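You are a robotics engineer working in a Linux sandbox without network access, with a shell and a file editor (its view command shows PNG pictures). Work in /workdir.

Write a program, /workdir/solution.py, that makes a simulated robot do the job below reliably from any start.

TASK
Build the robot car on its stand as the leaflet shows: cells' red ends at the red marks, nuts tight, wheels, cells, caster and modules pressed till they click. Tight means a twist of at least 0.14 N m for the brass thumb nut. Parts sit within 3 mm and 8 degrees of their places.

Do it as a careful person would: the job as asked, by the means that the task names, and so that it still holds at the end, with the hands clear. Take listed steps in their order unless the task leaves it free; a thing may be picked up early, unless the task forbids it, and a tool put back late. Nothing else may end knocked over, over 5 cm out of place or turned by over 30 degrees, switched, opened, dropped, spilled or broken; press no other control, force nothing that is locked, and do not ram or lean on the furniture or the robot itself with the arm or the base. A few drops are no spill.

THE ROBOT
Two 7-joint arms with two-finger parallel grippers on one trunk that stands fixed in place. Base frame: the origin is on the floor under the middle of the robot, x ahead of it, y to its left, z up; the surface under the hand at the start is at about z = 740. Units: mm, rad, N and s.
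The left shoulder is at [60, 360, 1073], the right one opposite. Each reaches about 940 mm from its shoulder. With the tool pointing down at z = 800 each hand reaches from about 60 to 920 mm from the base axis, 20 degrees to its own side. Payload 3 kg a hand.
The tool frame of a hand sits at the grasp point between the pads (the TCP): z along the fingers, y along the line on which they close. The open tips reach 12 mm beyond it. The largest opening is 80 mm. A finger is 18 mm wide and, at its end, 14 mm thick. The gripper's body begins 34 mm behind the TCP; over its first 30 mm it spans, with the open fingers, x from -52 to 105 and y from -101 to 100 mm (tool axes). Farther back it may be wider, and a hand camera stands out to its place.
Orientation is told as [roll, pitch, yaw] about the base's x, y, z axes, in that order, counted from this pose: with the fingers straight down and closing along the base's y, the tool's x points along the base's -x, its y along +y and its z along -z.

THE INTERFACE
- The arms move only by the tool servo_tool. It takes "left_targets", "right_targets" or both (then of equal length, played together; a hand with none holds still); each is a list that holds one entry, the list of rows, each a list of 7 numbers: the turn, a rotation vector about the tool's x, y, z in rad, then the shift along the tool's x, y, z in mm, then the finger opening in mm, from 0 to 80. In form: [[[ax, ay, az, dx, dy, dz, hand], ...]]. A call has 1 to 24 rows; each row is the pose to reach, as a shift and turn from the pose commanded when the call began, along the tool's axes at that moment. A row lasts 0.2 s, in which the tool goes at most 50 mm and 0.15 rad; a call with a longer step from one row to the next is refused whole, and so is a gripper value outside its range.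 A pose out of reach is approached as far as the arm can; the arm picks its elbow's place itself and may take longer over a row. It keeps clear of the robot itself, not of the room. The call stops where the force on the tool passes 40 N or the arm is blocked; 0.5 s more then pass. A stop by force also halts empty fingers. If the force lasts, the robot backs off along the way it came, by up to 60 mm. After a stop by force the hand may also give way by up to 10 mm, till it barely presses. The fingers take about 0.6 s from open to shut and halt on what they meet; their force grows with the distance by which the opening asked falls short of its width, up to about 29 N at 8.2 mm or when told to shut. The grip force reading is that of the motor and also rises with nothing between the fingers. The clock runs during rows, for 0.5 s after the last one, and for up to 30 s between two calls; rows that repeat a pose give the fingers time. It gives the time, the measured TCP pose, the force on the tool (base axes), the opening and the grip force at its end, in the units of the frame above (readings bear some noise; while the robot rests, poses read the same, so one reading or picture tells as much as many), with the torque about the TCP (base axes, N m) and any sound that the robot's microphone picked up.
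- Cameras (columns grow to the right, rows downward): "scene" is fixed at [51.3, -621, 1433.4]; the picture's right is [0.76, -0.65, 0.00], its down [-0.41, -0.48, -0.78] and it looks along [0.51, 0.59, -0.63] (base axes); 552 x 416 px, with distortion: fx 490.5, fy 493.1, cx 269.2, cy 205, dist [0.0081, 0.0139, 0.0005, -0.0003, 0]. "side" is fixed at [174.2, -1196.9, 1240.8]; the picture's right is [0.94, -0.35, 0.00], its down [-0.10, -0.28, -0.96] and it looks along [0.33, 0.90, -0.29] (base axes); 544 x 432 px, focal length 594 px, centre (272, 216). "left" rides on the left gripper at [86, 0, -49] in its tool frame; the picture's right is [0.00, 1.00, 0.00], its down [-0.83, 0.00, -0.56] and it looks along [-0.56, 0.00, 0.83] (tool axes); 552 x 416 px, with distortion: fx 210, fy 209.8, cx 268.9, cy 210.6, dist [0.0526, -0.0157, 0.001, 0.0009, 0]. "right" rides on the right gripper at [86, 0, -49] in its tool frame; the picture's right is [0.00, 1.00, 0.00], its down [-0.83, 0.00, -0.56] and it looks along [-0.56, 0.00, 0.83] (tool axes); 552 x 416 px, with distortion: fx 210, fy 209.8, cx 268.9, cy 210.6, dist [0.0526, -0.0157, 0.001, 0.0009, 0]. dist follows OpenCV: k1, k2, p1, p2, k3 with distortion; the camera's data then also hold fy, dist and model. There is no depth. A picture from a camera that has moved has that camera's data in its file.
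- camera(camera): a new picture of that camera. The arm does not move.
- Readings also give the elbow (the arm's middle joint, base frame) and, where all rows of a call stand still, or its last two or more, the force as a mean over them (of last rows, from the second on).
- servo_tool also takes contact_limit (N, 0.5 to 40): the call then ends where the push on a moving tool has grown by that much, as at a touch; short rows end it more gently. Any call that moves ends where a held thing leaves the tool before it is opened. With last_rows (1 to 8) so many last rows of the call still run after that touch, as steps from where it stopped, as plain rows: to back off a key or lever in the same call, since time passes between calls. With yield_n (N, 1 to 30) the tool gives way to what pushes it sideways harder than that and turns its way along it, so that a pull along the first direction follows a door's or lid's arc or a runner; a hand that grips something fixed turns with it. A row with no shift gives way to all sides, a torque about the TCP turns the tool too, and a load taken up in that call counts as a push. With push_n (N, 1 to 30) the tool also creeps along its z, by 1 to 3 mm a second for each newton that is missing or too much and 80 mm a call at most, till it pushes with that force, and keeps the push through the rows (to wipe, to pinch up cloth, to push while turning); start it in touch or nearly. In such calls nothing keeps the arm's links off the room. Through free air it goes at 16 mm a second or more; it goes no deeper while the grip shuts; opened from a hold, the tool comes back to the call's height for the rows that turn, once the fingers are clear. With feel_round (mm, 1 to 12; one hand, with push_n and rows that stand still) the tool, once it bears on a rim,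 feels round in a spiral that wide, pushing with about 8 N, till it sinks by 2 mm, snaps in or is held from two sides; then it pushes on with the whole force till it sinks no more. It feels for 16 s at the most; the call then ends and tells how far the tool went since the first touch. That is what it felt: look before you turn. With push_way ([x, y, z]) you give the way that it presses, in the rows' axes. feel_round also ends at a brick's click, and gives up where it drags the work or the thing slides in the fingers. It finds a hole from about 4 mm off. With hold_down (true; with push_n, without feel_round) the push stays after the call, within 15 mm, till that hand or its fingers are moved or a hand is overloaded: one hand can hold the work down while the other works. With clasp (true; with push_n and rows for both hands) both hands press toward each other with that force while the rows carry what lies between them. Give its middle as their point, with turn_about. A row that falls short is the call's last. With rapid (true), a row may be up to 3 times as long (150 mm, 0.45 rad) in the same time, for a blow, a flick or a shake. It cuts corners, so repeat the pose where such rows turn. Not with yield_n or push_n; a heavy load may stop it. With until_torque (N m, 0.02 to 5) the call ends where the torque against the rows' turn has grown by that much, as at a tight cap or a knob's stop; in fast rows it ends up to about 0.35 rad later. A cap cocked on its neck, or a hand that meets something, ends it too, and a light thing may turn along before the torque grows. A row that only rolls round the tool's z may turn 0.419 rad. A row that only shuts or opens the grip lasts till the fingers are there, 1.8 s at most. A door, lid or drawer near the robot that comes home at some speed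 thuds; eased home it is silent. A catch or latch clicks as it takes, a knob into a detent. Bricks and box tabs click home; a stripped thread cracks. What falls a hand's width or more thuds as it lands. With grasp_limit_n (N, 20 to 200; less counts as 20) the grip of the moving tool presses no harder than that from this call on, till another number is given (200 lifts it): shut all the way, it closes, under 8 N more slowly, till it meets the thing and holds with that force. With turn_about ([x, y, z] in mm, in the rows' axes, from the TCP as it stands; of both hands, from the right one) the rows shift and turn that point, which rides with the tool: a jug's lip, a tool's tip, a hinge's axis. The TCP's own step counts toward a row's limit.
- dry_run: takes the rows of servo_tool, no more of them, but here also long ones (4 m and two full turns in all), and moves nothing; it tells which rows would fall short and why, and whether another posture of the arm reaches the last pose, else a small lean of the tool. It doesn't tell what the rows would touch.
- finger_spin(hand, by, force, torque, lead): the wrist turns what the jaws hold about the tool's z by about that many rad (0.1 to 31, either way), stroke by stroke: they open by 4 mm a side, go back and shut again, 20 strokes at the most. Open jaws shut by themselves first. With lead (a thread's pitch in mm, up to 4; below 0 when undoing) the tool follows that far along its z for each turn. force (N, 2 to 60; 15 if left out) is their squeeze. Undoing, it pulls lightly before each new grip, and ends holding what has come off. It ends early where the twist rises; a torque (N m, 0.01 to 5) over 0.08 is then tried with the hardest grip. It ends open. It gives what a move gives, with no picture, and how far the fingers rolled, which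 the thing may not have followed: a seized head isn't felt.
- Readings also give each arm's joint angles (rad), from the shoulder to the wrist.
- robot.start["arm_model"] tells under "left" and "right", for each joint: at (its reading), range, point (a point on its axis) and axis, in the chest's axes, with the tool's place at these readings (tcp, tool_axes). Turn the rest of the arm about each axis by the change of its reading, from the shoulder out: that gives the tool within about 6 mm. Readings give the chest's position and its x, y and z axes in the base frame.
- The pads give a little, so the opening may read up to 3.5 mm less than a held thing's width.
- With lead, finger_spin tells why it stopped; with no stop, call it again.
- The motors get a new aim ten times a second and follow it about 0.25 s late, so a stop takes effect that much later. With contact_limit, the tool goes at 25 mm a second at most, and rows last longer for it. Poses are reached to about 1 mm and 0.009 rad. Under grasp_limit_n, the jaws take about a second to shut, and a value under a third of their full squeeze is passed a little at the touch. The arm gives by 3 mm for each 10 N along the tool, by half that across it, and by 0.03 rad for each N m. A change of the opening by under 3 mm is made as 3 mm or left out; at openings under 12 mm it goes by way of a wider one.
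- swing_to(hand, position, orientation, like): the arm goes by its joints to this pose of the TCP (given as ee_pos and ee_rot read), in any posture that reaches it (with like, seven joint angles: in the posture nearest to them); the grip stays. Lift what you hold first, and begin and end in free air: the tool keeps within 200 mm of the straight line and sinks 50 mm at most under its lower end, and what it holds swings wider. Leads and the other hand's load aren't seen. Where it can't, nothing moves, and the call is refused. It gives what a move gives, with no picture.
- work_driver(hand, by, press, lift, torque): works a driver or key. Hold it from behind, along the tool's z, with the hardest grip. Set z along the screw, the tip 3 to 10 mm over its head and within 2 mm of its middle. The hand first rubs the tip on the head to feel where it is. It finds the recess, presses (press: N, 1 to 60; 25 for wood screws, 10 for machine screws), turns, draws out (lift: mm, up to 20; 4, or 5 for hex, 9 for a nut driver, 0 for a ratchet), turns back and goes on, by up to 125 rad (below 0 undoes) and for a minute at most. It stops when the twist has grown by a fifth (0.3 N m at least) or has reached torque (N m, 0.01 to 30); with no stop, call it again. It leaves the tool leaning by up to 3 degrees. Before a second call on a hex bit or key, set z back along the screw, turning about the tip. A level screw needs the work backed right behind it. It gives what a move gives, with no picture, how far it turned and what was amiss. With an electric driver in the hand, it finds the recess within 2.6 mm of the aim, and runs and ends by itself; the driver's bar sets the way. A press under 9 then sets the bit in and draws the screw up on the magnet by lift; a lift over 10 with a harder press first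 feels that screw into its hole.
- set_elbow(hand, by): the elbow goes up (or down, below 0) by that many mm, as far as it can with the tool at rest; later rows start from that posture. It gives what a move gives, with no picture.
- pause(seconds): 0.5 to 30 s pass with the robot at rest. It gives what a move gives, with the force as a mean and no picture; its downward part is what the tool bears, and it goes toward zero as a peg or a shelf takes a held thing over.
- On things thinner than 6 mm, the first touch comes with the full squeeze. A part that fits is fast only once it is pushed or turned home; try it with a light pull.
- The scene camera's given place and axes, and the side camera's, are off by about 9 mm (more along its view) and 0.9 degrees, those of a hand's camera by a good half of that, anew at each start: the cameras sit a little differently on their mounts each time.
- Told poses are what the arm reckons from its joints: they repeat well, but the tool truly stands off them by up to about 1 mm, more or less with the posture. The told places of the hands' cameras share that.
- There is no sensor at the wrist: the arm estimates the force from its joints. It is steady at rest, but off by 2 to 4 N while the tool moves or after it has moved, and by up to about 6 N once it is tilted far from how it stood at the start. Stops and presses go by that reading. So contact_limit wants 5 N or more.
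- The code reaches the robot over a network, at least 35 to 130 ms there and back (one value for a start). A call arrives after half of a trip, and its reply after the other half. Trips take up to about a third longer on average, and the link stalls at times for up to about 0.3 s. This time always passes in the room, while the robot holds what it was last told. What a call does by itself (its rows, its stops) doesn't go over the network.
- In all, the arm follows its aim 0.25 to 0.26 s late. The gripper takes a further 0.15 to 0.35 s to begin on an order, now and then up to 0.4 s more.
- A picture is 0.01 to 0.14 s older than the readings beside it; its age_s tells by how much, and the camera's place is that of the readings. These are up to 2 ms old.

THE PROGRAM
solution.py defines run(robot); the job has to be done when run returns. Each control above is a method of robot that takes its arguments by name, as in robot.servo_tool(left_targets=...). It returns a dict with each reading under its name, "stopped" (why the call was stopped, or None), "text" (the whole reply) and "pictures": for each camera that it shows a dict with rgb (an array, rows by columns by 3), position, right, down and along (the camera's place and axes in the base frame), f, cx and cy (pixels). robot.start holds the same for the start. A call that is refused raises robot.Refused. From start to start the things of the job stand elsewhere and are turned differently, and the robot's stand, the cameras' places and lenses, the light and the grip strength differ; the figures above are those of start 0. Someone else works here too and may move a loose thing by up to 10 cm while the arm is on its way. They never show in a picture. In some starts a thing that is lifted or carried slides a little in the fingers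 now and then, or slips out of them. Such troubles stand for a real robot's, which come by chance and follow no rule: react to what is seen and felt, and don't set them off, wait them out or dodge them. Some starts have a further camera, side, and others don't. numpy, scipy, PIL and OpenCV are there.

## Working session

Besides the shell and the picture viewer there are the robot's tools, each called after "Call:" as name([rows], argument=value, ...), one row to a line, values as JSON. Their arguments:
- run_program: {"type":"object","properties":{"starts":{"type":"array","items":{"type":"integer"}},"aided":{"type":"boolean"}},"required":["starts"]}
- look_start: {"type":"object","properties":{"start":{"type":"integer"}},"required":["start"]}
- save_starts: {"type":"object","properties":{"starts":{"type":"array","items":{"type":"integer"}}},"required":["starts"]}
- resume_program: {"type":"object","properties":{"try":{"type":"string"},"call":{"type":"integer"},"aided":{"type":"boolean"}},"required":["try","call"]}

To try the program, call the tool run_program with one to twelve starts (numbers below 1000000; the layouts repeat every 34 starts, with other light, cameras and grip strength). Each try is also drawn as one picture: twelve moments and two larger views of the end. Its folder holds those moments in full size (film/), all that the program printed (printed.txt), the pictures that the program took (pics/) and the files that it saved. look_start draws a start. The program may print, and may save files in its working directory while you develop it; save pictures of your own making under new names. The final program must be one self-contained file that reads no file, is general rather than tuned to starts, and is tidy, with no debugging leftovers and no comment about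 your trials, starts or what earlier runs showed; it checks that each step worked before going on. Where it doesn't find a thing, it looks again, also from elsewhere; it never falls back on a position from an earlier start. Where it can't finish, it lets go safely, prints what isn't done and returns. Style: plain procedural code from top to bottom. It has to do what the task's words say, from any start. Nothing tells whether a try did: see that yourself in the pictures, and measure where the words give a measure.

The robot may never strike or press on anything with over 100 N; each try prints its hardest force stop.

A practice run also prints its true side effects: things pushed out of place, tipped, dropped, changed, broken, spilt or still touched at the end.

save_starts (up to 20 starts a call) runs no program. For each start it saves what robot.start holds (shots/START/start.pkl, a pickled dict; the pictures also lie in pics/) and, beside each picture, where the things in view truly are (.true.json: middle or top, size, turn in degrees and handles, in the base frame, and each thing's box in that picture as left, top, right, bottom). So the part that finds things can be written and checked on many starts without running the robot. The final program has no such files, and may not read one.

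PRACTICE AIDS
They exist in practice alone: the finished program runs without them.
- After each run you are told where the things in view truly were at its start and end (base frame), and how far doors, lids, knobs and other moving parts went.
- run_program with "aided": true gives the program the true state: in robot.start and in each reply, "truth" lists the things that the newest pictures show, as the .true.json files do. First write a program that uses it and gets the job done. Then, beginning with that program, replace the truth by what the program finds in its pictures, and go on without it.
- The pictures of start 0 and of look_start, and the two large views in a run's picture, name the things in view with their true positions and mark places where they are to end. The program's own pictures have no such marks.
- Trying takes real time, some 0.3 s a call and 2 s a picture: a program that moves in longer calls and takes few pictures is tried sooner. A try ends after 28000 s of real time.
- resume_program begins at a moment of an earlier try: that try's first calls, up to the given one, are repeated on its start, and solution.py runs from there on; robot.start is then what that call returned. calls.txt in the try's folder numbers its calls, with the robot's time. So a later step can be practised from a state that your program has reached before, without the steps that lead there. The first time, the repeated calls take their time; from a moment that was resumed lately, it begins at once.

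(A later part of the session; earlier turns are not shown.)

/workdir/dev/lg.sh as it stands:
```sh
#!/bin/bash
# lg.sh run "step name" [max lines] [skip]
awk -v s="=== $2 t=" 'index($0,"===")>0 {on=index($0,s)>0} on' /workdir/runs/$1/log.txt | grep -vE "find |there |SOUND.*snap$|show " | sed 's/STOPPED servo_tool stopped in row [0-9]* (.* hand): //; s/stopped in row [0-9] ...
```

View /workdir/v/s.png

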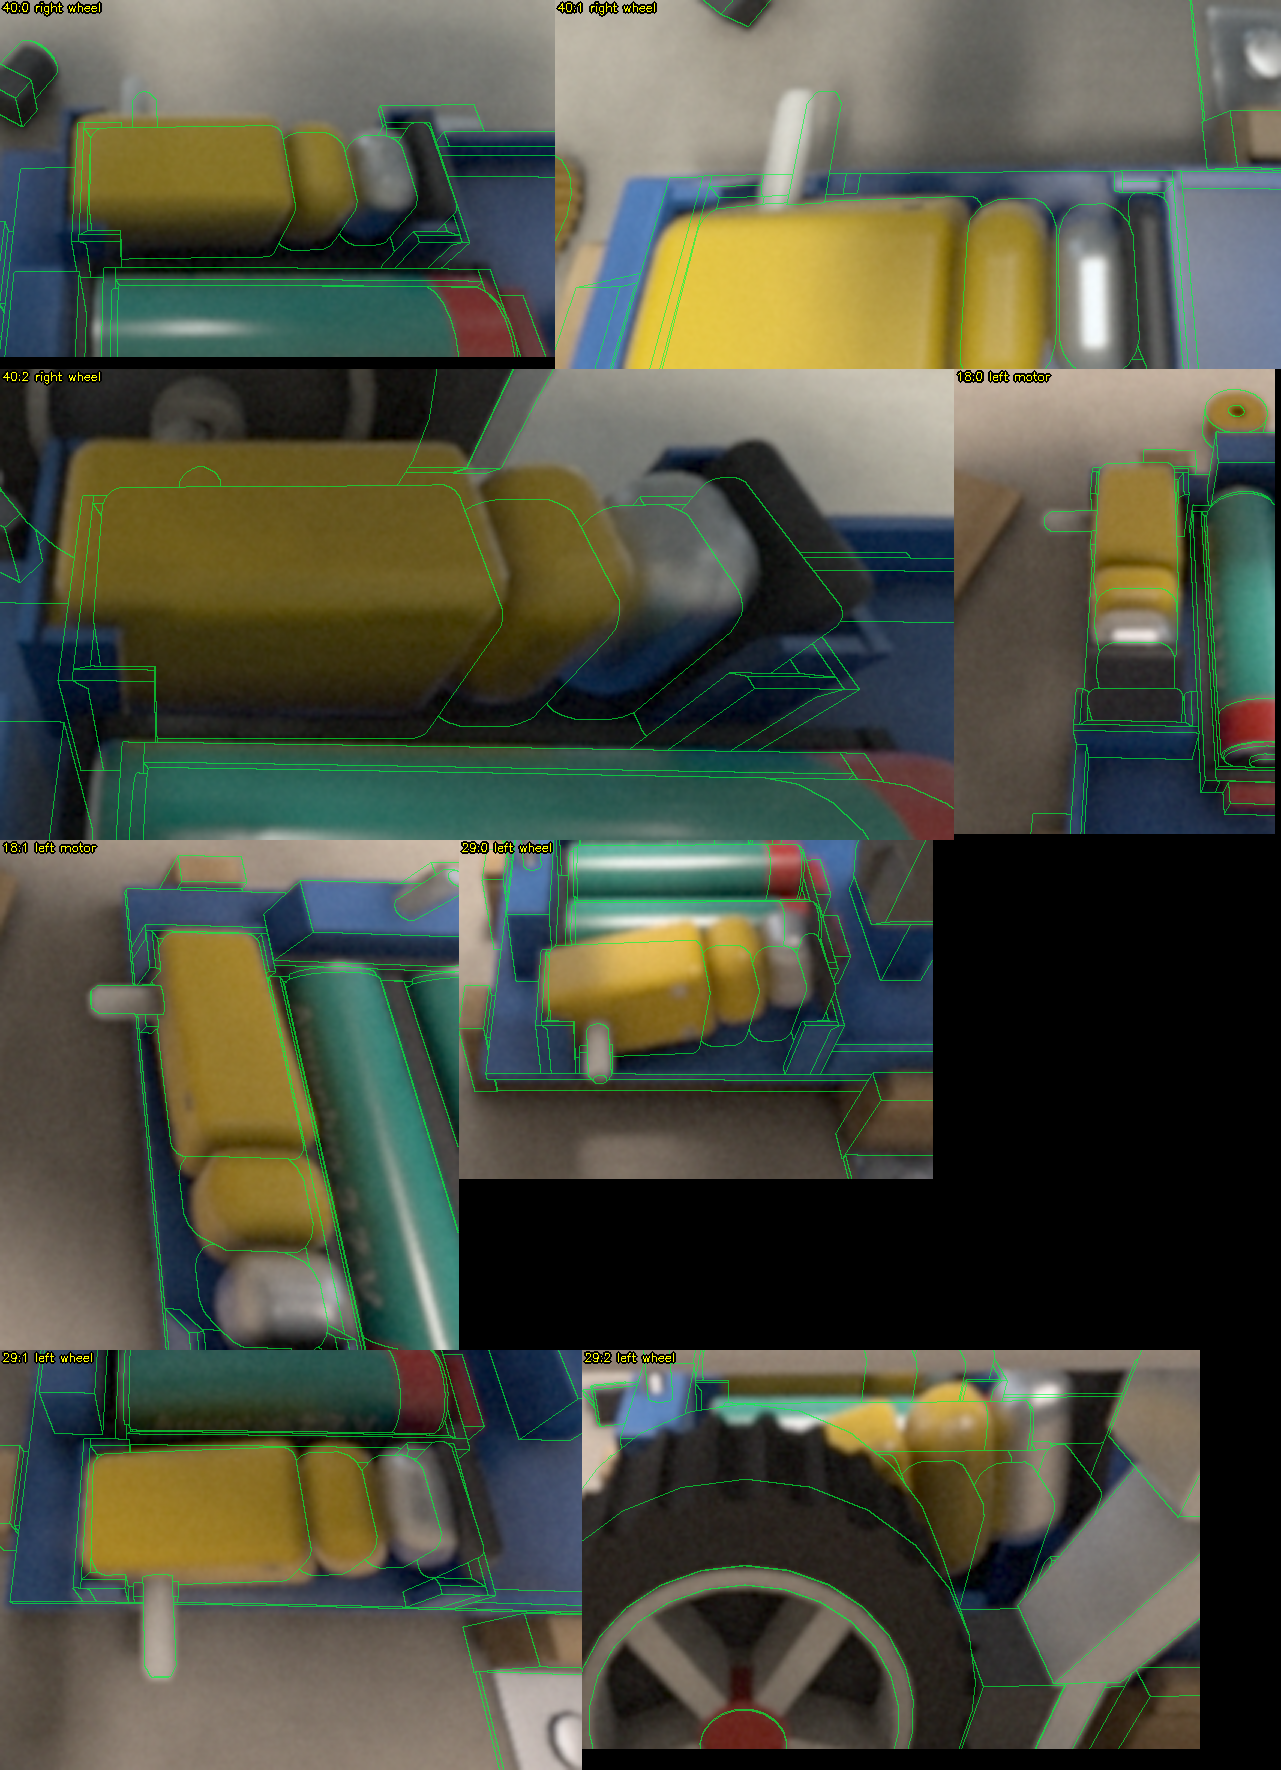

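```bash
cd /workdir; for s in 34 46; do awk '/===/{n=$3" "$4; sub(/ t=.*/,"",n)} /  press /{last=$0; if(!f){first=$0;f=1}} /eased/{split(first,a,"press"); split(last,b,"press"); $1=""; print n": "a[2]" |"b[2]" |"$0; f=0}' runs/021_start$s/log.txt | sed 's/ [0-9]*\.[0-9]0//g; s/-0\.0/0/g'; done; grep -h " base " runs/021_start{34,36,39,43,44,45,46,47}/log.txt | awk '{print ($3<0.55?"low":"ok")}' | sort | uniq -c;  grep " base " runs/021_start{34,36,39,43,44,45,46,47}/log.txt | awk '$3<0.55' | head -20
```

```text
caster:  5 (-0.1 0.0 -0.1) (1.3 -0.1 5.2) | 17 (0.1 0.0 -0.9) (-1.5 1.1 18.4) | eased (-0.6 0.7 0.2) (1.3 -0.4 -0.2)
left cell:  5 (0.1 -0.4 -2.9) (-3.3 0.5 4.9) | 5 (0.1 -0.4 -2.9) (-3.3 0.5 4.9) | eased (0.2 -0.5 -2.8) (-1.6 1.2 1.0)
right cell:  5 (0.4 -0.7 -1.1) (-2.8 1.2 4.7) | 9 (0.5 -0.2 -4.6) (-2.0 0.6 7.6) | eased (-0.3 0.2 -2.3) (-1.2 0.8 -0.2)
left wheel:  5 (0.5 -0.9 0.2) (0.7 5.6 0.2) | 21 (0.7 -2.4 1.5) (10.2 20.8 0.8) | eased (0.6 -1.9 0.3) (1.9 2.2 4.2)
right wheel:  5 (0.7 1.3 0.1) (-1.4 -4.8 0.1) | 21 (1.0 3.4 0.3) (5.4 -20.7 2.9) | eased (-1.0 1.0 0.2) (3.6 -0.9 0.4)
servo:  5 (0.2 -0.1 -0.2) (-2.9 0.2 4.9) | 21 (0.1 0.2 -1.4) (-4.9 3.4 19.7) | eased (-0.4 0.1 -1.4) (0.8 0.9 2.1)
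controller:  5 (0.2 0.2 0.0) (-5.1 0.5 4.3) | 17 (-0.1 0.4 -1.0) (-6.0 0.6 16.3) | eased (-0.5 -0.1 -0.9) (-0.8 3.0 0.9)
radio:  5 (0.1 0.1 -0.1) (-6.8 -2.1 5.9) | 17 (0.0 0.1 -1.1) (-10.2 -3.6 17.7) | eased (-0.3 -0.1 -1.1) (-3.3 0.8 2.0)
buzzer:  5 (0.0 0.1 -0.1) (-3.8 0.3 5.1) | 21 (0.2 -0.5 -1.4) (-9.3 2.7 20.1) | eased (-0.3 0.2 -1.5) (-1.3 -1.9 1.0)
left lamp:  5 (0.0 -0.1 -0.1) (-3.3 -0.4 5.2) | 17 (0.2 -0.2 -1.2) (-6.6 0.1 16.1) | eased (-0.1 0.4 -0.8) (-1.7 -2.3 0.8)
right lamp:  5 (0.0 -0.3 -0.1) (-3.5 1.1 4.4) | 17 (0.4 -0.4 -1.5) (-6.3 1.0 17.3) | eased (-0.1 0.4 -1.2) (-0.4 -4.3 1.5)
driver:  5 (0.0 -0.1 0.1) (-2.7 -0.3 5.3) | 21 (-0.1 0.1 -1.6) (-8.5 0.1 20.4) | eased (-0.3 0.5 -1.5) (-2.8 -3.9 -0.1)
sonar:  5 (-0.4 0.0 1.3) (-2.2 -1.3 4.0) | 30 (3.0 0.1 -5.0) (8.9 -1.5 29.2) | eased (-5.4 1.3 -0.8) (0.8 -1.2 3.1)
sonar:  5 (0.0 0.0 0.0) (-4.2 0.4 4.0) | 30 (2.4 -0.3 -1.6) (-0.5 2.1 28.8) | eased (-2.8 0.3 1.0) (-4.0 -1.9 1.6)
sonar:  5 (-0.1 0.4 -4.2) (-3.4 0.2 3.1) | 30 (1.8 0.0 -22.0) (-0.6 3.5 29.7) | eased (-3.2 0.6 -19.6) (-2.6 -0.3 1.8)
sonar:  5 (0.6 1.3 0.3) (-4.4 0.2 4.3) | 30 (0.9 -0.6 -0.4) (-1.9 5.7 29.3) | eased (-5.1 -1.3 1.7) (-2.7 -0.8 1.0)
sonar:  5 (-0.1 0.0 -0.3) (-3.7 -1.6 4.1) | 21 (0.2 0.3 -2.6) (-7.6 2.2 21.1) | eased (0.1 1.0 -1.6) (-3.4 -0.3 -0.1)
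caster:  5 (0.6 -0.4 -2.1) (-2.0 -1.2 6.5) | 13 (0.4 -0.5 -3.3) (-0.7 -1.5 9.8) | eased (-0.6 0.7 -3.4) (-0.9 -1.0 2.0)
left cell:  5 (0.7 0.7 -2.8) (-1.3 -0.5 4.2) | 9 (0.1 -0.2 -4.9) (-0.2 -0.5 8.1) | eased (-0.4 -0.7 -4.2) (0.8 0.4 0.0)
right cell:  5 (0.0 0.0 0.0) (-1.2 0.0 4.3) | 9 (0.1 -0.2 -2.9) (-1.7 0.6 9.0) | eased (-0.4 0.9 -2.6) (1.3 0.6 -0.3)
left wheel:  5 (0.3 -1.0 0.1) (1.9 4.7 1.7) | 17 (1.4 -6.1 0.2) (9.7 17.0 -0.7) | eased (-0.5 -2.9 0.3) (8.7 2.3 0.2)
right wheel:  5 (-0.2 0.5 -0.1) (-0.2 -4.7 -0.1) | 21 (-0.2 2.0 0.1) (-3.2 -20.3 -0.1) | eased (-0.9 1.5 -0.1) (0.2 -0.5 -0.8)
servo:  5 (0.0 0.0 -0.1) (2.0 2.8 5.3) | 25 (0.6 0.1 -2.2) (-3.3 5.4 24.5) | eased (-0.1 0.1 -2.1) (-0.1 0.9 1.3)
controller:  5 (0.9 -0.1 -4.5) (-0.1 1.0 3.6) | 21 (0.6 0.3 -5.9) (1.8 -1.2 20.9) | eased (0.5 0.3 -5.9) (8.2 2.4 1.6)
radio:  5 (0.3 0.1 0.0) (-0.6 0.5 4.7) | 21 (0.2 0.3 -1.4) (-3.4 -2.0 21.1) | eased (-0.5 -0.4 -0.8) (2.2 2.4 0.7)
buzzer:  5 (0.3 0.0 -0.2) (1.5 -0.4 4.6) | 17 (0.3 -0.3 -1.6) (-0.5 3.1 16.7) | eased (0.0 -0.1 -1.5) (5.5 -1.3 1.3)
left lamp:  5 (0.1 0.2 -0.3) (-2.2 -1.1 4.5) | 30 (0.8 0.6 -0.5) (1.0 1.3 27.4) | eased (-2.8 -0.4 0.3) (-0.3 5.8 1.6)
left lamp:  5 (0.0 0.2 -0.2) (-1.8 -1.1 3.9) | 17 (0.1 0.5 -1.2) (-5.8 0.2 15.7) | eased (-0.2 0.0 -1.2) (-0.4 4.6 1.3)
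right lamp:  5 (0.0 0.2 -0.2) (-1.8 -1.1 3.9) | 17 (0.1 0.5 -1.2) (-5.8 0.2 15.7) | eased (0.0 0.0 0.0) (-0.4 -0.5 2.2)
driver:  5 (0.1 0.1 -0.1) (-0.9 -1.0 5.0) | 21 (0.3 0.3 -1.2) (-4.3 -0.7 20.7) | eased (-0.6 -0.2 -1.1) (1.3 2.4 2.0)
sonar:  5 (0.2 0.0 0.0) (0.2 -0.9 4.3) | 17 (0.5 0.4 -1.7) (-0.6 2.0 16.9) | eased (0.3 0.5 -1.7) (2.9 0.2 3.9)
      7 low
    254 ok
runs/021_start43/log.txt:428 base 0.50 [-0.2 -0.1 -0.2 | -0.2 0.1 -0.0] (725.4 78.9 765.4)
runs/021_start45/log.txt:114 base 0.51 [-1.2 0.8 0.5 | 0.2 0.0 0.1] (675.9 -70.6 766.9)
runs/021_start46/log.txt:437 base 0.38 [-0.5 -1.5 -0.6 | -0.3 -0.1 0.5] (675.1 -20.1 765.9)
runs/021_start46/log.txt:457 base 0.36 [0.3 -0.1 0.7 | 0.0 0.0 0.1] (675.4 -20.3 766.6)
runs/021_start46/log.txt:968 base 0.51 [0.2 0.1 -0.2 | -0.2 0.0 0.1] (674.8 -21.5 788.5)
runs/021_start47/log.txt:388 base 0.50 [-0.1 0.2 -0.2 | -0.1 -0.1 0.1] (726.7 -69.0 766.4)
runs/021_start47/log.txt:439 base 0.54 [-0.9 -1.3 0.4 | 0.2 0.0 -0.8] (725.8 -70.4 766.8)
```

```bash
cd /workdir; dev/lg.sh 021_start45 "left wheel" 20; grep -E "find|show" runs/021_start44/log.txt | awk '$1>=700' | head -0; grep -A40 "=== deck" runs/021_start44/log.txt | grep -v "show" | cut -c1-150 | head -44; grep -E "SETBACK|change|among|===" runs/021_start44/log.txt | cut -c1-100| head -40
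```

```text
297 === left wheel t=447 cpu=70 real=675
297 PLAN set right  lean 27>-63 w 57.7 cost 3 (586.1 -338.3 740.0) (423.5 190.1 769.0)
303 found [0 -1.4 0.4 | 0 0.2 0.0]
305 hover [0.1 -1.3 0.5 | -0.2 0 0.0]
307 down [0 -0.2 -0.4 | -0.4 0 0] (0.9 0.1 1.4)
308 shut 57.10 57.70 [0.2 -0.3 -0.3 | -0.2 0 0.0] (1.2 0.3 1.5)
310 first 0.48 [1.6 -0.9 -1.2 | 0.2 0.2 -0.1]
315 load 0.80 px 0.98 [-0.4 0.4 0.1 | 0.2 0.1 -0.1] tight 0.67 [0 -0.1 -0.5 | 0.3 -0.5 -0.2]
317 set (-0.1 -0.3 0.1) (-0.2 3.6 -1.3)
321 laid [423.4 189.8 769.0 | 52.1 -90.9 -90.8]
321 rests [420.8 188.9 767.7 | 49.3 -83.8 -95.8] loose True
321 PLAN fit left  lean -7>0 w 57.7 cost 3 (420.8 188.9 767.7) (708.9 -15.1 777.9)
321 SETBACK no clear way for the arm
321 PLAN fit right  lean 7>-0 w 57.7 cost 4 (420.8 188.9 767.7) (708.9 -15.1 777.9)
322 SETBACK no clear way for the arm
322 PLAN fit left  lean 3>10 w 57.7 cost 6 (420.8 188.9 767.7) (708.9 -15.1 777.9)
322 SETBACK no clear way for the arm
322 PLAN fit left  lean -3>-10 w 57.7 cost 7 (420.8 188.9 767.7) (708.9 -15.1 777.9)
322 SETBACK no clear way for the arm
322 PLAN fit left  lean 13>20 w 57.7 cost 8 (420.8 188.9 767.7) (708.9 -15.1 777.9)
767 === deck t=1194 cpu=149 real=1557
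767 PLAN fit left  lean -0>0 w 58 cost 3 (732.4 165.2 758.0) (674.3 -20.5 788.6)
776 base 0.70 [1.3 -0.8 1.3 | 0.2 0.0 -1.1] (675.5 -21.3 767.1)
782 find deck 0.81
782 found [-0.4 -2.2 -0.4 | -0.2 0.7 1.4]
784 there 0.83 1.00
784 hover [-0.4 -2.2 -0.1 | -0.1 0.5 1.4]
786 down [0.5 -0.2 -0.1 | -0.1 -0.0 -0.0] (0.3 -0.5 0.6)
787 shut 57.30 58 [0.3 -0.3 0.1 | 0.3 -0.0 0.0] (0.0 -0.6 0.8)
789 first 0.72 [0.3 0.1 -0.3 | 0.0 0.2 0.3]
791 STOPPED swing_to stopped (left hand): the held thing left the tool; the commanded pose is now the measured one
791 SETBACK it slipped out of the fingers
803 change 0.15 [675.7 -21.1 789.4 | -3.8 1.2 -0.7]
809 find deck 0.14
815 find deck 0.30
821 find deck 0.13
827 find deck 0.14
833 find deck 0.14
839 find deck 0.02
845 find deck 0.02
851 find deck 0.51
851 among 0.00
860 find deck 0.37
860 among 0.00
868 find deck 0.31
868 among 0.00
874 find deck 0.35
874 among 0.05
31 === prepare t=38 cpu=32 real=163
58 === caster t=107 cpu=42 real=269
126 === left cell t=216 cpu=53 real=410
150 SETBACK it slipped out of the fingers
234 === right cell t=380 cpu=68 real=600
280 === left motor t=453 cpu=73 real=680
302 SETBACK it slipped out of the fingers
405 === right motor t=642 cpu=95 real=874
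436 SETBACK it slipped out of the fingers
514 change 0.88 [688.4 -58.4 778.1 | 180.0 0.7 2.7]
541 change 0.85 [688.7 -58.4 777.1 | 179.5 0.4 3.9]
559 SETBACK the fingers did not take it as planned
628 === left wheel t=990 cpu=135 real=1276
698 === right wheel t=1093 cpu=142 real=1416
767 === deck t=1194 cpu=149 real=1557
791 SETBACK it slipped out of the fingers
803 change 0.15 [675.7 -21.1 789.4 | -3.8 1.2 -0.7]
851 among 0.00
860 among 0.00
868 among 0.00
874 among 0.05
970 SETBACK it is not where it was
1020 among 0.00
1028 among 0.00
1036 among 0.00
1042 among 0.06
1128 SETBACK it is not where it was
1176 among 0.00
1184 among 0.00
1192 among 0.00
1198 among 0.14
1284 SETBACK it is not where it was
1332 among 0.00
1340 among 0.00
1348 among 0.00
1354 among 0.14
1438 SETBACK it is not where it was
1489 among 0.00
1497 among 0.00
1505 among 0.00
```

```bash
cd /workdir; ls; wc -l src/*; cat mk.sh; cat dev/dbg.py
```

```text
__pycache__
dev
mk.sh
pics
runs
shots
solution.py
src
src_020
start0
tab.py
tab2.py
v
   159 src/a_geom.py
   148 src/b_models.py
    29 src/b_steps.py
   194 src/c_render.py
   380 src/d_find.py
   184 src/e_arm.py
   319 src/f_plan.py
   180 src/g_move.py
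   242 src/h_track.py
   466 src/i_job.py
  2301 total
#!/bin/bash
cd /workdir; cat src/*.py dev/dbg.py > solution.py; [ -n "$1" ] && echo "$1" > dev/config.json; python -m py_compile solution.py && cat dev/config.json


# ================================================================ DEV ONLY
import pickle, time, json, os, glob, traceback
np.set_printoptions(precision=1, suppress=True, linewidth=200)
class D: calls = 0; n = 0; t = 0; name = 'start'; cpu0 = time.process_time(); real0 = time.time(); file = None; k = 0
def fmt(a):
    if isinstance(a, np.ndarray) and a.shape == (4, 4): return '[' + ' '.join(f'{v:.1f}' for v in a[:3, 3]) + ' | ' + ' '.join(f'{v:.1f}' for v in np.degrees(turn_of(a))) + ']'
    if isinstance(a, np.ndarray): return '(' + ' '.join(f'{v:.1f}' for v in a.ravel()) + ')'
    if isinstance(a, float): return f'{a:.2f}'
    return str(a)
def log(*a):
    if D.file is None: D.file = open('log.txt', 'a')
    D.file.write(f'{D.calls} ' + ' '.join(fmt(x) for x in a) + '\n'); D.file.flush()
def rel(kind, a, b): m = middle_of(MODELS[kind]); return frame(carry(a, m) - carry(b, m), (a @ inverse(b))[:3, :3])
def lean_of(T): return np.degrees(np.arccos(np.clip(-T[2, 2], -1, 1))) * np.sign(-T[2, 0])
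def log_plan(step, p):
    end = p['goal'] if 'goal' in p else step['host']['pose'] @ p['seat']
    log('PLAN', 'set' if 'goal' in p else 'fit', p['arm']['side'], 'ASKEW' * p['askew'], f"lean {lean_of(p['pose'] @ p['grip']):.0f}>{lean_of(end @ p['grip']):.0f} w {p['width']} cost {p['cost']:.0f}", p['pose'][:3, 3], end[:3, 3])
def slim(v): return {'rgb': v['rgb'].astype(np.uint8), 'camera': v['camera'], 'lens': (v['lens']['matrix'], v['lens']['dist']), 'opening': v.get('opening'), 'hand': [(next((k for k, m in MODELS.items() if m is h[0]), None), h[1]) for h in v['hand']]}
def kind_of(m): return next(k for k, x in MODELS.items() if x is m)
def show(views, thing, others):
    D.n += 1; log('show', D.n)
    pickle.dump({'views': [slim(v) for v in views], 'items': [(thing['kind'], thing['pose'])] + [(kind_of(m), p) for m, p in others], 'name': D.name}, open(f'show{D.n:03d}.pk', 'wb'))
def show_load(views, arm):
    show([dict(v, camera=arm['mount'], hand=v['hand'][:1]) for v in views], {'kind': arm['load']['kind'], 'pose': arm['load']['in hand']}, [])
_view_of = view_of
def view_of(picture, tool, mount, opening): return dict(_view_of(picture, tool, mount, opening), opening=opening)
_take_stock = take_stock
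def take_stock(world, views):
    D.n += 1; pickle.dump({'views': [slim(v) for v in views], 'items': [], 'name': 'stock'}, open(f'show{D.n:03d}.pk', 'wb'))
    _take_stock(world, views); log('stock', D.n, 'lost:', [t['kind'] for t in world['things'] if t['state'] == 'lost'])
class Stop(BaseException): pass
def checkpoint(world, step):
    D.name = step['name']; D.k += 1
    log(f'=== {D.name} t={D.t:.0f} cpu={time.process_time() - D.cpu0:.0f} real={time.time() - D.real0:.0f}')
    [t.pop('seen before', None) for t in world['things']]; pickle.dump(({k: v for k, v in world.items() if k != 'robot'}, D.t, D.calls), open(f'world_{D.calls:04d}.pk', 'wb'))
    if CONFIG.get('until') == D.name: raise Stop()
class Spy:
    def __init__(s, robot): s.robot = robot; s.start = robot.start; s.Refused = robot.Refused
    def __getattr__(s, name):
        def call(**kw):
            t0 = time.time()
            try: r = getattr(s.robot, name)(**kw)
            except s.Refused as e: log('REFUSED', name, str(e)[:300]); D.calls += CONFIG.get('count_refused', 0); raise
            D.calls += 1; D.t = r.get('t', D.t)
            with open('texts.txt', 'a') as f: f.write(f"{D.calls} {name} real={time.time() - t0:.1f} pics={list(r.get('pictures', {}))} { {k: v for k, v in kw.items() if 'targets' not in k and k not in ('like', 'position', 'orientation')} } {r.get('text')!r}\n")
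            if r.get('stopped') and 'contact_limit' not in kw: log('STOPPED', name, r['stopped'])
            for line in (r.get('text') or '').split('\n'):
                if any(w in line.lower() for w in ('sound', 'click', 'thud', 'heard', 'microphone')): log('SOUND', line[:200])
            return r
        return call
CONFIG = json.load(open('/workdir/dev/config.json'))
_prepare, _run, _steps, _do_step, _survey, _stand_clear, _line_up, _locate_host = prepare, run, leaflet_steps, do_step, survey, stand_clear, line_up, locate_host
def leaflet_steps(): return [s for s in _steps() if s['name'] not in CONFIG.get('skip', [])]
def survey(world, higher):
    _survey(world, higher); checkpoint(world, {'name': 'prepare'})
def prepare(world):
    robot = world['robot']
    if robot.start['t'] < 0.5: return _prepare(world)
    best = None
    for folder in CONFIG['resume']:
        for f in glob.glob(f'/workdir/runs/{folder}/world_*.pk'):
            w, t, calls = pickle.load(open(f, 'rb'))
            e = abs(t - robot.start['t']) + sum(np.abs(a['joints'] - robot.start[h + '_joint angles']).sum() * 100 for h, a in w['arms'].items())
            if best is None or e < best[0]: best = (e, w, calls, f)
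    log('resumed', best[3], best[0]); world.update(best[1]); D.calls = best[2]; D.t = robot.start['t']; note(world, robot.start)
    for t in world['things']:
        for k, v in {'sure': t['kind'] != 'lamp', 'spots': [], 'tries': 0, 'clicks': np.inf, 'tight': False}.items(): t.setdefault(k, v)
    if not world['done']: _prepare(world)
def do_step(world, step):
    if step['name'] in world['done']: return world['done'][step['name']]
    checkpoint(world, step); thing = _do_step(world, step); log('DONE', step['name']); return thing
def stand_clear(world):
    checkpoint(world, {'name': 'end'})
    if 'car' in world and CONFIG.get('final_look', 1) and not any(a['load'] for a in world['arms'].values()):
        try:
            views = [v for way in (X, -Y) for v in look_at(world, world['car']['pose'][:3, 3] + (-24, 0, 30), 190, lambda d: 12 * (1 - d @ way))[:1]]
            show(views, world['car'], neighbours(world, world['car']))
        except Setback: pass
    _stand_clear(world)
DROPPED = set()
def line_up(world, thing, step, plan, views):
    goal = _line_up(world, thing, step, plan, views)
    if D.name in CONFIG.get('drop', []) and D.name not in DROPPED:
        DROPPED.add(D.name); arm = plan['arm']; r = np.random.default_rng(int(D.t * 10)); off = r.uniform((-25, -25, 25), (25, 25, 50)) * (r.uniform() < .7 or (0.02, 0.02, 0))
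        if step['way'][2] == 0: off[1] = -abs(off[1]) * step['way'][1]
        log('DROP', off); lift(world, arm, off[2]); glide(world, arm, shift(*off[:2]) @ arm['tool']); t = arm['load']; pose = arm['tool'] @ t['in hand']; arm['load'] = None
        set_fingers(world, arm, plan['width'] + 8); lift(world, arm, 40); set_fingers(world, arm, 0)
        t.update(pose=pose, state='lost', sure=False); raise Surprise('dropped on purpose')
    return goal
def run(robot):
    try: _run(Spy(robot))
    except Stop: pass
    except Exception: log(traceback.format_exc()); print(traceback.format_exc()[-700:])
    log(f'END t={D.t:.0f} cpu={time.process_time() - D.cpu0:.0f} real={time.time() - D.real0:.0f}')
```

```bash
cd /workdir; cat src/i_job.py
```

```text
# ---------------------------------------------------------------- taking and putting down

def take_aim(world, thing, plan):
    """Brings the open hand over a part and measures where that lies. Gives the pose in which to grip it."""
    arm, kind = plan["arm"], thing["kind"]
    set_fingers(world, arm, plan["width"] + 24)
    swing(world, arm, plan["above"])
    views = two_views(world, arm, middle_at(thing))
    if not spot_again(world, thing, views, 25 + 0.6 * radius_of(kind)):
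        show(views, thing, [])
        raise Surprise("it is not where it was")
    lean = 3 if kind in ASKEW else 0.4
    thing["pose"] = same_twin(kind, refine(world, thing, views, (2, 2, 0.6, lean, lean, 4))[0], plan["pose"])
    log("found", inverse(plan["pose"]) @ thing["pose"])
    if gap_between(kind, thing["pose"], plan["pose"]) > 8 or not has_room(world, arm, thing["pose"] @ plan["grip"], plan["opening"], cloud_without(world, thing)):
        show(views, thing, [])
        raise Surprise("it lies otherwise than thought")
    arm["order"] = plan["opening"]
    glide(world, arm, shift(z=22) @ thing["pose"] @ plan["grip"])
    views.append(look(world, arm))
    if is_gone(world, thing, views[-1]):
        show(views, thing, [])
        thing.update(state="lost", sure=False)
        raise Surprise("it has been moved")
    thing["pose"] = same_twin(kind, refine(world, thing, views, (1, 1, 0.4, lean, lean, 2), (1.2, 1, 1))[0], plan["pose"])
    log("hover", inverse(plan["pose"]) @ thing["pose"])
    show(views, thing, neighbours(world, thing))
    return thing["pose"] @ plan["grip"]


def pick(world, thing, plan):
    """Takes a part up, and notes how it looks in the hand."""
    arm = plan["arm"]
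    goal = take_aim(world, thing, plan)
    glide(world, arm, shift(z=16) @ goal)
    glide(world, arm, goal, pace=4, contact_limit=7)
    log("down", inverse(goal) @ arm["tool"], arm["force"])
    if (arm["tool"] - goal)[2, 3] > 2:
        raise Setback("the fingers met something")
    off = inverse(arm["tool"]) @ goal
    set_fingers(world, arm, 0)
    log("shut", arm["opening"], plan["width"], inverse(goal) @ arm["tool"], arm["force"])
    if not plan["width"] - 3.5 < arm["opening"] < (plan["opening"] - 2 if plan["askew"] else plan["width"] + 1.5):
        set_fingers(world, arm, plan["opening"])
        raise Setback("the fingers did not take it as planned")
    gripped = frame(off[:3, 3] * (1, 0, 1), turn_of(off) * (0, 1, 0)) @ inverse(plan["grip"])
    thing.update({"state": "held", "in hand": gripped, "gripped": gripped, "plan": plan, "taken at": arm["tool"],
                  "clicks": world["clicks"], "tight": False, "tries": 0})
    arm["load"] = thing
    lift(world, arm, 4, pace=4)
    view = look(world, arm)
    thing["first seen"], thing["first agreement"] = in_hand(arm, view, gripped)
    log("first", thing["first agreement"], rel(thing["kind"], thing["first seen"], gripped))
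    show_load([view], arm)
    glide(world, arm, shift(z=RISE) @ goal, pace=15)


def let_go(world, arm, opening):
    thing, arm["load"] = arm["load"], None
    thing.update(pose=arm["tool"] @ thing["in hand"], state="loose")
    set_fingers(world, arm, opening)


def lay_down(world, arm, goal):
    """Lowers the held part till it rests, lets it go and sees how it came to lie."""
    thing = arm["load"]
    glide(world, arm, shift(z=14) @ goal)
    glide(world, arm, shift(z=-0.3) @ goal, pace=1.5, contact_limit=5)
    log("set", (arm["tool"] - goal)[:3, 3], arm["force"])
    let_go(world, arm, thing["plan"]["opening"])
    lift(world, arm, 20, pace=8)
    glide(world, arm, shift(z=RISE) @ goal)
    thing["pose"] = settled(world, thing["kind"], thing["pose"])
    views = [look(world, arm)]
    log("laid", thing["pose"])
    spot_again(world, thing, views, 40)
    log("rests", thing["pose"], thing["state"], thing["sure"])
    show(views, thing, [])


def set_down(world, thing, plan):
    """Takes the held part to its free spot."""
    arm = plan["arm"]
    swing(world, arm, plan["over"])
    if not plan["askew"]:
        locate_load(arm, look(world, arm))
    goal = plan["goal"] @ inverse(thing["in hand"])
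    if not has_room(world, arm, goal, plan["opening"], cloud_without(world, thing)):
        goal = plan["goal"] @ plan["grip"]
    thing["spots"].append(goal[:2, 3])
    lay_down(world, arm, goal)


def rise_clear(world, arm):
    """Lifts a hand that stands low, till it is above the things."""
    height = TABLE + 85 - arm["tool"][2, 3] + 45 * (length((arm["tool"] - world["car"]["pose"])[:2, 3]) < 130)
    if height > 5:
        glide(world, arm, shift(z=height) @ arm["tool"], pace=5, contact_limit=15)


def recover(world):
    """After a setback: lifts the hands clear, and puts what they hold back where it came from."""
    for arm in world["arms"].values():
        for _ in range(3):
            try:
                rise_clear(world, arm)
                if arm["load"]:
                    swing(world, arm, arm["load"]["plan"]["above"])
                    lay_down(world, arm, arm["load"]["taken at"])
                break
            except Setback as setback:
                log("SETBACK in recover", setback)
                continue
        else:
            raise Failure("the hand can't be freed")


# ---------------------------------------------------------------- fitting

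def has_clicked(world, thing):
    return world["clicks"] > thing["clicks"]


def short_of(arm, goal, way):
    return (goal - arm["tool"])[:3, 3] @ way


def push(world, arm, way, force, aside=np.zeros(3), **options):
    turn = arm["tool"][:3, :3]
    return play(world, arm, [[0, 0, 0, *(aside @ turn), arm["order"]]] * 7, push_n=force, push_way=(way @ turn).tolist(), **options)


def press(world, arm, thing, way, most=30):
    """Pushes straight, harder by steps, till the part clicks; then eases off."""
    start = arm["tool"][:3, 3]
    for force in (5, 9, 13, 17, 21, 25, 30):
        if has_clicked(world, thing) or force > most:
            break
        drift = start - arm["tool"][:3, 3]
        push(world, arm, way, force, drift - way * (drift @ way))
        log("  press", force, arm["tool"][:3, 3] - start, arm["force"], arm["opening"])
    push(world, arm, way, 1)
    log("  eased", arm["tool"][:3, 3] - start, arm["force"])


def measure_seat(world, thing, step, plan):
    """Looks at a part's seat while the hand is still empty."""
    arm = plan["arm"]
    set_fingers(world, arm, 80)
    swing(world, arm, plan["over"])
    views = two_views(world, arm, seat_of(step)[:3, 3])
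    locate_host(world, step["host"], views)
    thing["seen before"] = arm, plan["over"], views, seat_of(step)


def line_up(world, thing, step, plan, views):
    """Holds a part just short of its seat. Gives the hand's pose with the part at home."""
    arm, host, way = plan["arm"], step["host"], step["way"]
    for back in (5, 2):
        goal = host["pose"] @ plan["seat"] @ inverse(thing["in hand"])
        if not has_room(world, arm, frame(-way * (step["short"] + 0.5)) @ goal, plan["width"] + 2, cloud_without(world, thing)):
            raise Setback("it has slid in the fingers")
        near = frame(-way * (step["depth"] + back)) @ goal
        if back == 2:
            settle(world, arm, near)
            log("aim", inverse(near) @ arm["tool"], arm["force"])
            return goal
        if way[2] == 0 and arm["tool"][2, 3] > near[2, 3] + 35:
            glide(world, arm, shift(z=35) @ near)
        glide(world, arm, near, pace=20)
        view = look(world, arm)
        locate_load(arm, view)
        locate_host(world, host, views + [view] * (thing["kind"] != "deck"))
        show(views + [view], host, neighbours(world, host))
        show_load([view], arm)


def slide_in(world, thing, step, arm, goal):
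    """Moves the held part into its seat, feeling round if it lands on the rim, and presses it if it clicks in the hand. Tells whether it is in."""
    way, rim = step["way"], max(step["depth"] - 2, step["short"] + 1.5, 3.2)
    glide(world, arm, frame(-way * step["short"]) @ goal, pace=1.5, contact_limit=6)
    log("in", (arm["tool"] - goal)[:3, 3], arm["force"])
    for again in (False, True):
        if not has_clicked(world, thing) and (again or short_of(arm, goal, way) > rim):
            push(world, arm, way, 10, feel_round=3)
            log("feel", (arm["tool"] - goal)[:3, 3], arm["force"])
        entered = short_of(arm, goal, way) <= rim or has_clicked(world, thing)
        if entered and thing["kind"] == "deck" and short_of(arm, goal, way) > 1.5:
            press(world, arm, thing, way, 9)
        if thing["kind"] in ("cell", "motor", "deck", "nut"):
            return entered
        if entered or again:
            press(world, arm, thing, way)
        if has_clicked(world, thing):
            return True
    return False


def nut_grip(nut, closing, lean):
    """A tool pose on a nut, with the grasp point on its axis."""
    tool = hand_pose(nut[:3, 3], closing, Z, lean)
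    return shift(*(nut - tool)[:2, 3], nut[2, 3] + GRIPS["nut"][3][0][1] - lowest_tip(tool, Z, 20)) @ tool


def turn_by_strokes(world, arm, turn):
    """Turns a nut with the hand leaning, for a stud that the upright hand can't reach."""
    yaws = np.arange(70, -71, -5)
    tools = np.array([frame(arm["tool"][:3, 3]) @ spin(Z, yaw) @ frame(turn=arm["tool"][:3, :3]) for yaw in yaws])
    reached = solve_joints(arm, tools, np.tile(arm["joints"], (len(tools), 1)))[1] & (wrist_reach(arm, tools) < LONGEST - 4)
    if reached.sum() < 5:
        raise Setback("there is no room to turn it")
    first, last = tools[reached][[0, -1]]
    stroke = np.radians(np.ptp(yaws[reached]))
    log("strokes", np.degrees(stroke))
    for k in range(int(turn / stroke) + 1):
        sunk = [shift(z=-min(PITCH * count * stroke / (2 * np.pi), THREAD * turn / 39)) for count in (k, k + 1)]
        glide(world, arm, sunk[0] @ first)
        set_fingers(world, arm, 0)
        glide(world, arm, sunk[1] @ last)
        log("  stroke", k, (arm["tool"] - sunk[1] @ last)[:3, 3], arm["force"], arm["opening"])
        set_fingers(world, arm, GRIPS["nut"][1] + 8)
    glide(world, arm, sunk[1] @ tools[reached][reached.sum() // 2])


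def screw_down(world, arm, thing):
    """Turns a nut that sits on its stud till the twist tells that it is tight. Tells whether it did."""
    tools = [nut_grip(thing["pose"], arm["tool"][:3, 1] * (1, 1, 0) / length(arm["tool"][:2, 1]), lean) for lean in (0, 20, -20)]
    reach = wrist_reach(arm, np.array(tools))
    upright = reach[0] < LONGEST
    settle(world, arm, tools[0 if upright else reach.argmin()])
    for attempt in range(4):
        if upright:
            reply = order(world, "finger_spin", hand=arm["side"], by=31, force=15, torque=0.16, lead=PITCH)
            log("spin", reply["stopped"], reply["fingers rolled"], (arm["tool"] - tools[0])[:3, 3])
            if not reply["stopped"]:
                continue
        else:
            turn_by_strokes(world, arm, 4 if attempt else 42)
        reply = order(world, "finger_spin", hand=arm["side"], by=1 if upright else 0.3, force=30, torque=0.2)
        log("tighten", reply["stopped"], reply["fingers rolled"], (arm["tool"] - tools[0])[:3, 3])
        if "twist" in (reply["stopped"] or ""):
            return True
    return False


def put_in(world, thing, step, plan):
    """Takes the held part to its seat and leaves it there."""
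    arm, kind, way, views = plan["arm"], thing["kind"], step["way"], thing["seen before"][2]
    swing(world, arm, plan["over"])
    if kind != "deck":
        locate_load(arm, look(world, arm))
    for again in (False, True):
        goal = line_up(world, thing, step, plan, views)
        if slide_in(world, thing, step, arm, goal):
            break
        glide(world, arm, frame(-way * (step["depth"] + 5)) @ goal, pace=3, contact_limit=15)
        if again:
            raise Setback("it would not go in")
        if kind != "deck":
            lift(world, arm, 40)
            views = two_views(world, arm, seat_of(step)[:3, 3])
    let_go(world, arm, plan["width"] + (8 if kind == "nut" else 4))
    thing["tight"] = kind == "nut" and screw_down(world, arm, thing)
    thing["pose"] = seat_of(step)
    if way[2] == 0:
        glide(world, arm, frame(-way * 12) @ arm["tool"], pace=8)
    lift(world, arm, 25, pace=8)
    lift(world, arm, 35)


def lies_in_seat(thing, step):
    """Whether a loose part stands in its seat, so that it only has to be pressed or screwed home."""
    kind, seat, way = thing["kind"], seat_of(step), step["way"]
    off = middle_at(thing) - carry(seat, middle_of(MODELS[kind]))
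    return length(np.cross(off, way)) < 4.5 and -4 < -off @ way < step["depth"] + 2 and angle_between(kind, thing["pose"], seat) < 15


def sits_home(world, thing, step):
    """Looks whether a part that gives no click sits in its seat."""
    arm, over = thing["seen before"][:2]
    set_fingers(world, arm, 80)
    swing(world, arm, over)
    views = two_views(world, arm, seat_of(step)[:3, 3])
    locate_host(world, step["host"], views)
    thing["pose"] = seat_of(step)
    pose, agreement = refine(world, thing, views, (2, 2, 3, 3, 3, 3), (2, 1.5, 1.2, 1, 1))
    log("check", agreement, inverse(thing["pose"]) @ pose, gap_between(thing["kind"], pose, thing["pose"]))
    show(views, dict(thing, pose=pose), neighbours(world, thing))
    return agreement > 0.5 and gap_between(thing["kind"], pose, thing["pose"]) < 3


def press_with_tips(world, thing, step, most):
    """Presses a part that lies loose in its seat with the shut fingertips. Tells how far short of home they stay."""
    arm, above, tool = plan_press(world, thing, step)
    way = step["way"]
    set_fingers(world, arm, 0)
    swing(world, arm, above)
    glide(world, arm, frame(20 * (Z - way)) @ tool)
    glide(world, arm, frame(-20 * way) @ tool, pace=5, contact_limit=10)
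    glide(world, arm, tool, pace=2, contact_limit=6)
    log("touch", (arm["tool"] - tool)[:3, 3], arm["force"])
    if short_of(arm, tool, way) < step["depth"] + 4:
        press(world, arm, thing, way, most)
        if thing["kind"] == "cell" and not has_clicked(world, thing):
            for along in (3, -6, 3):
                push(world, arm, way, 9, along * seat_of(step)[:3, 0])
                log("  rub", (arm["tool"] - tool)[:3, 3], arm["force"])
            press(world, arm, thing, way, most)
    left = short_of(arm, tool, way)
    log("pressed", left)
    glide(world, arm, frame(-20 * way) @ tool, pace=8)
    lift(world, arm, 40)
    return left


def screw_again(world, thing, step):
    """Takes a new hold on a nut that sits on its stud, and screws it down. Tells whether it is tight."""
    cloud, seat = cloud_without(world, thing), seat_of(step)
    options = [(*seat_options(world, step, arm, grip, cloud), arm) for arm in world["arms"].values() for grip, _ in fitting_grips(step)]
    cost, _, over, arm = min(options, key=lambda option: option[0])
    if cost == np.inf:
        return False
    set_fingers(world, arm, GRIPS["nut"][1] + 8)
    swing(world, arm, over)
    thing["pose"] = shift(z=np.clip((thing["pose"] - seat)[2, 3] + 1, 1, THREAD + 1)) @ seat
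    tight = screw_down(world, arm, thing)
    lift(world, arm, RISE, pace=8)
    return tight


def make_fast(world, thing, step):
    """Sees to it that a part that lies in its seat is home and fast there. Tells whether it is."""
    if thing["kind"] == "nut":
        return thing["tight"] or screw_again(world, thing, step)
    if thing["kind"] in ("motor", "deck"):
        return sits_home(world, thing, step) or abs(press_with_tips(world, thing, step, 13)) < 2.5
    if not has_clicked(world, thing):
        press_with_tips(world, thing, step, 21 if thing["kind"] == "cell" else 30)
    return has_clicked(world, thing)


# ---------------------------------------------------------------- the job

def move_part(world, thing, plan, step=None):
    """Carries a plan out. A grip that fails is shunned from then on."""
    log_plan(step, plan)
    try:
        if "seat" in plan:
            measure_seat(world, thing, step, plan)
        pick(world, thing, plan)
        if "seat" in plan:
            put_in(world, thing, step, plan)
        else:
            set_down(world, thing, plan)
    except Setback as setback:
        if not isinstance(setback, Surprise):
            world["shunned"].append(plan["pose"] @ plan["grip"])
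            thing["sure"] = False
        raise


def find_lost(world):
    for thing in list(world["things"]):
        if thing["state"] == "lost":
            hunt(world, thing)


def fetch(world, thing):
    """Moves a part to a free spot. Tells whether that could be done."""
    for _ in range(5):
        try:
            find_lost(world)
            make_sure(world, thing)
            plan = plan_fetch(world, thing)
            if plan:
                move_part(world, thing, plan)
            return plan is not None
        except Setback as setback:
            log("SETBACK", setback)
            recover(world)
    return False


def make_room(world, thing):
    """Moves the nearest neighbour of a part out of the way. Tells whether there was one to move."""
    near = cKDTree(cloud_of([thing])[1:])
    others = [(near.query(cloud_of([other])[1::5])[0].min(), other) for other in world["things"] if other["state"] == "loose" and other is not thing]
    return any(gap < 90 and fetch(world, other) for gap, other in sorted(others, key=lambda pair: pair[0]))


def do_step(world, step):
    """Fits one part, with all that has to be done for it first. Gives that part."""
    world["shunned"], doubted = [], False
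    for _ in range(12):
        try:
            find_lost(world)
            thing = next_part(world, step)
            if lies_in_seat(thing, step) and "seen before" in thing and thing["tries"] < 2:
                thing["tries"] += 1
                if make_fast(world, thing, step):
                    thing.update(pose=seat_of(step), state="fitted")
                    del thing["seen before"]
                    return thing
                thing["state"] = "lost"
                continue
            if any([fetch(world, other) for other in in_the_way(world, step)]):
                continue
            make_sure(world, thing)
            if thing["kind"] == "motor":
                thing["home"] = seat_of(step)
            plan = plan_move(world, thing, step)
            if plan:
                move_part(world, thing, plan, step)
            elif not doubted:
                log("NO PLAN")
                thing["sure"], doubted = False, True
            elif not make_room(world, thing):
                break
        except Setback as setback:
            log("SETBACK", setback)
            recover(world)
    raise Failure(f"the {step['name']} can't be fitted")


def prepare(world):
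    """Finds all parts, and fetches those that the growing car would shut in."""
    for higher in (0, 50):
        if "car" not in world:
            survey(world, higher)
    if "car" not in world:
        raise Failure("the chassis can't be found")
    world["done"]["chassis"] = world["car"]
    find_lost(world)
    for thing in shut_in_later(world, leaflet_steps()):
        fetch(world, thing)


def stand_clear(world):
    """Lets go of what a hand may still hold, where it comes to bear, and parks the arms."""
    for arm in world["arms"].values():
        try:
            if arm["load"]:
                glide(world, arm, shift(z=TABLE + 13 - arm["tool"][2, 3]) @ arm["tool"], pace=5, contact_limit=6)
                let_go(world, arm, arm["opening"] + 8)
                lift(world, arm, RISE, pace=8)
            if not is_parked(arm):
                swing(world, arm, arm["parked"])
        except Setback as setback:
            print(f"The {arm['side']} arm stays where it is: {setback}.")


def run(robot):
    world = {"robot": robot, "arms": {side: arm_from(robot.start, side) for side in ("left", "right")},
             "things": [], "done": {}, "shunned": [], "clicks": 0}
    note(world, robot.start)
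    try:
        prepare(world)
        for step in leaflet_steps():
            world["done"][step["name"]] = do_step(world, dict(step, host=world["done"][step["host"]]))
    except (Failure, Setback) as failure:
        print(f"Stopped: {failure}.")
    stand_clear(world)
    missing = [step["name"] for step in leaflet_steps() if step["name"] not in world["done"]]
    print("Not fitted: " + ", ".join(missing) + "." if missing else "The car is built.")
```

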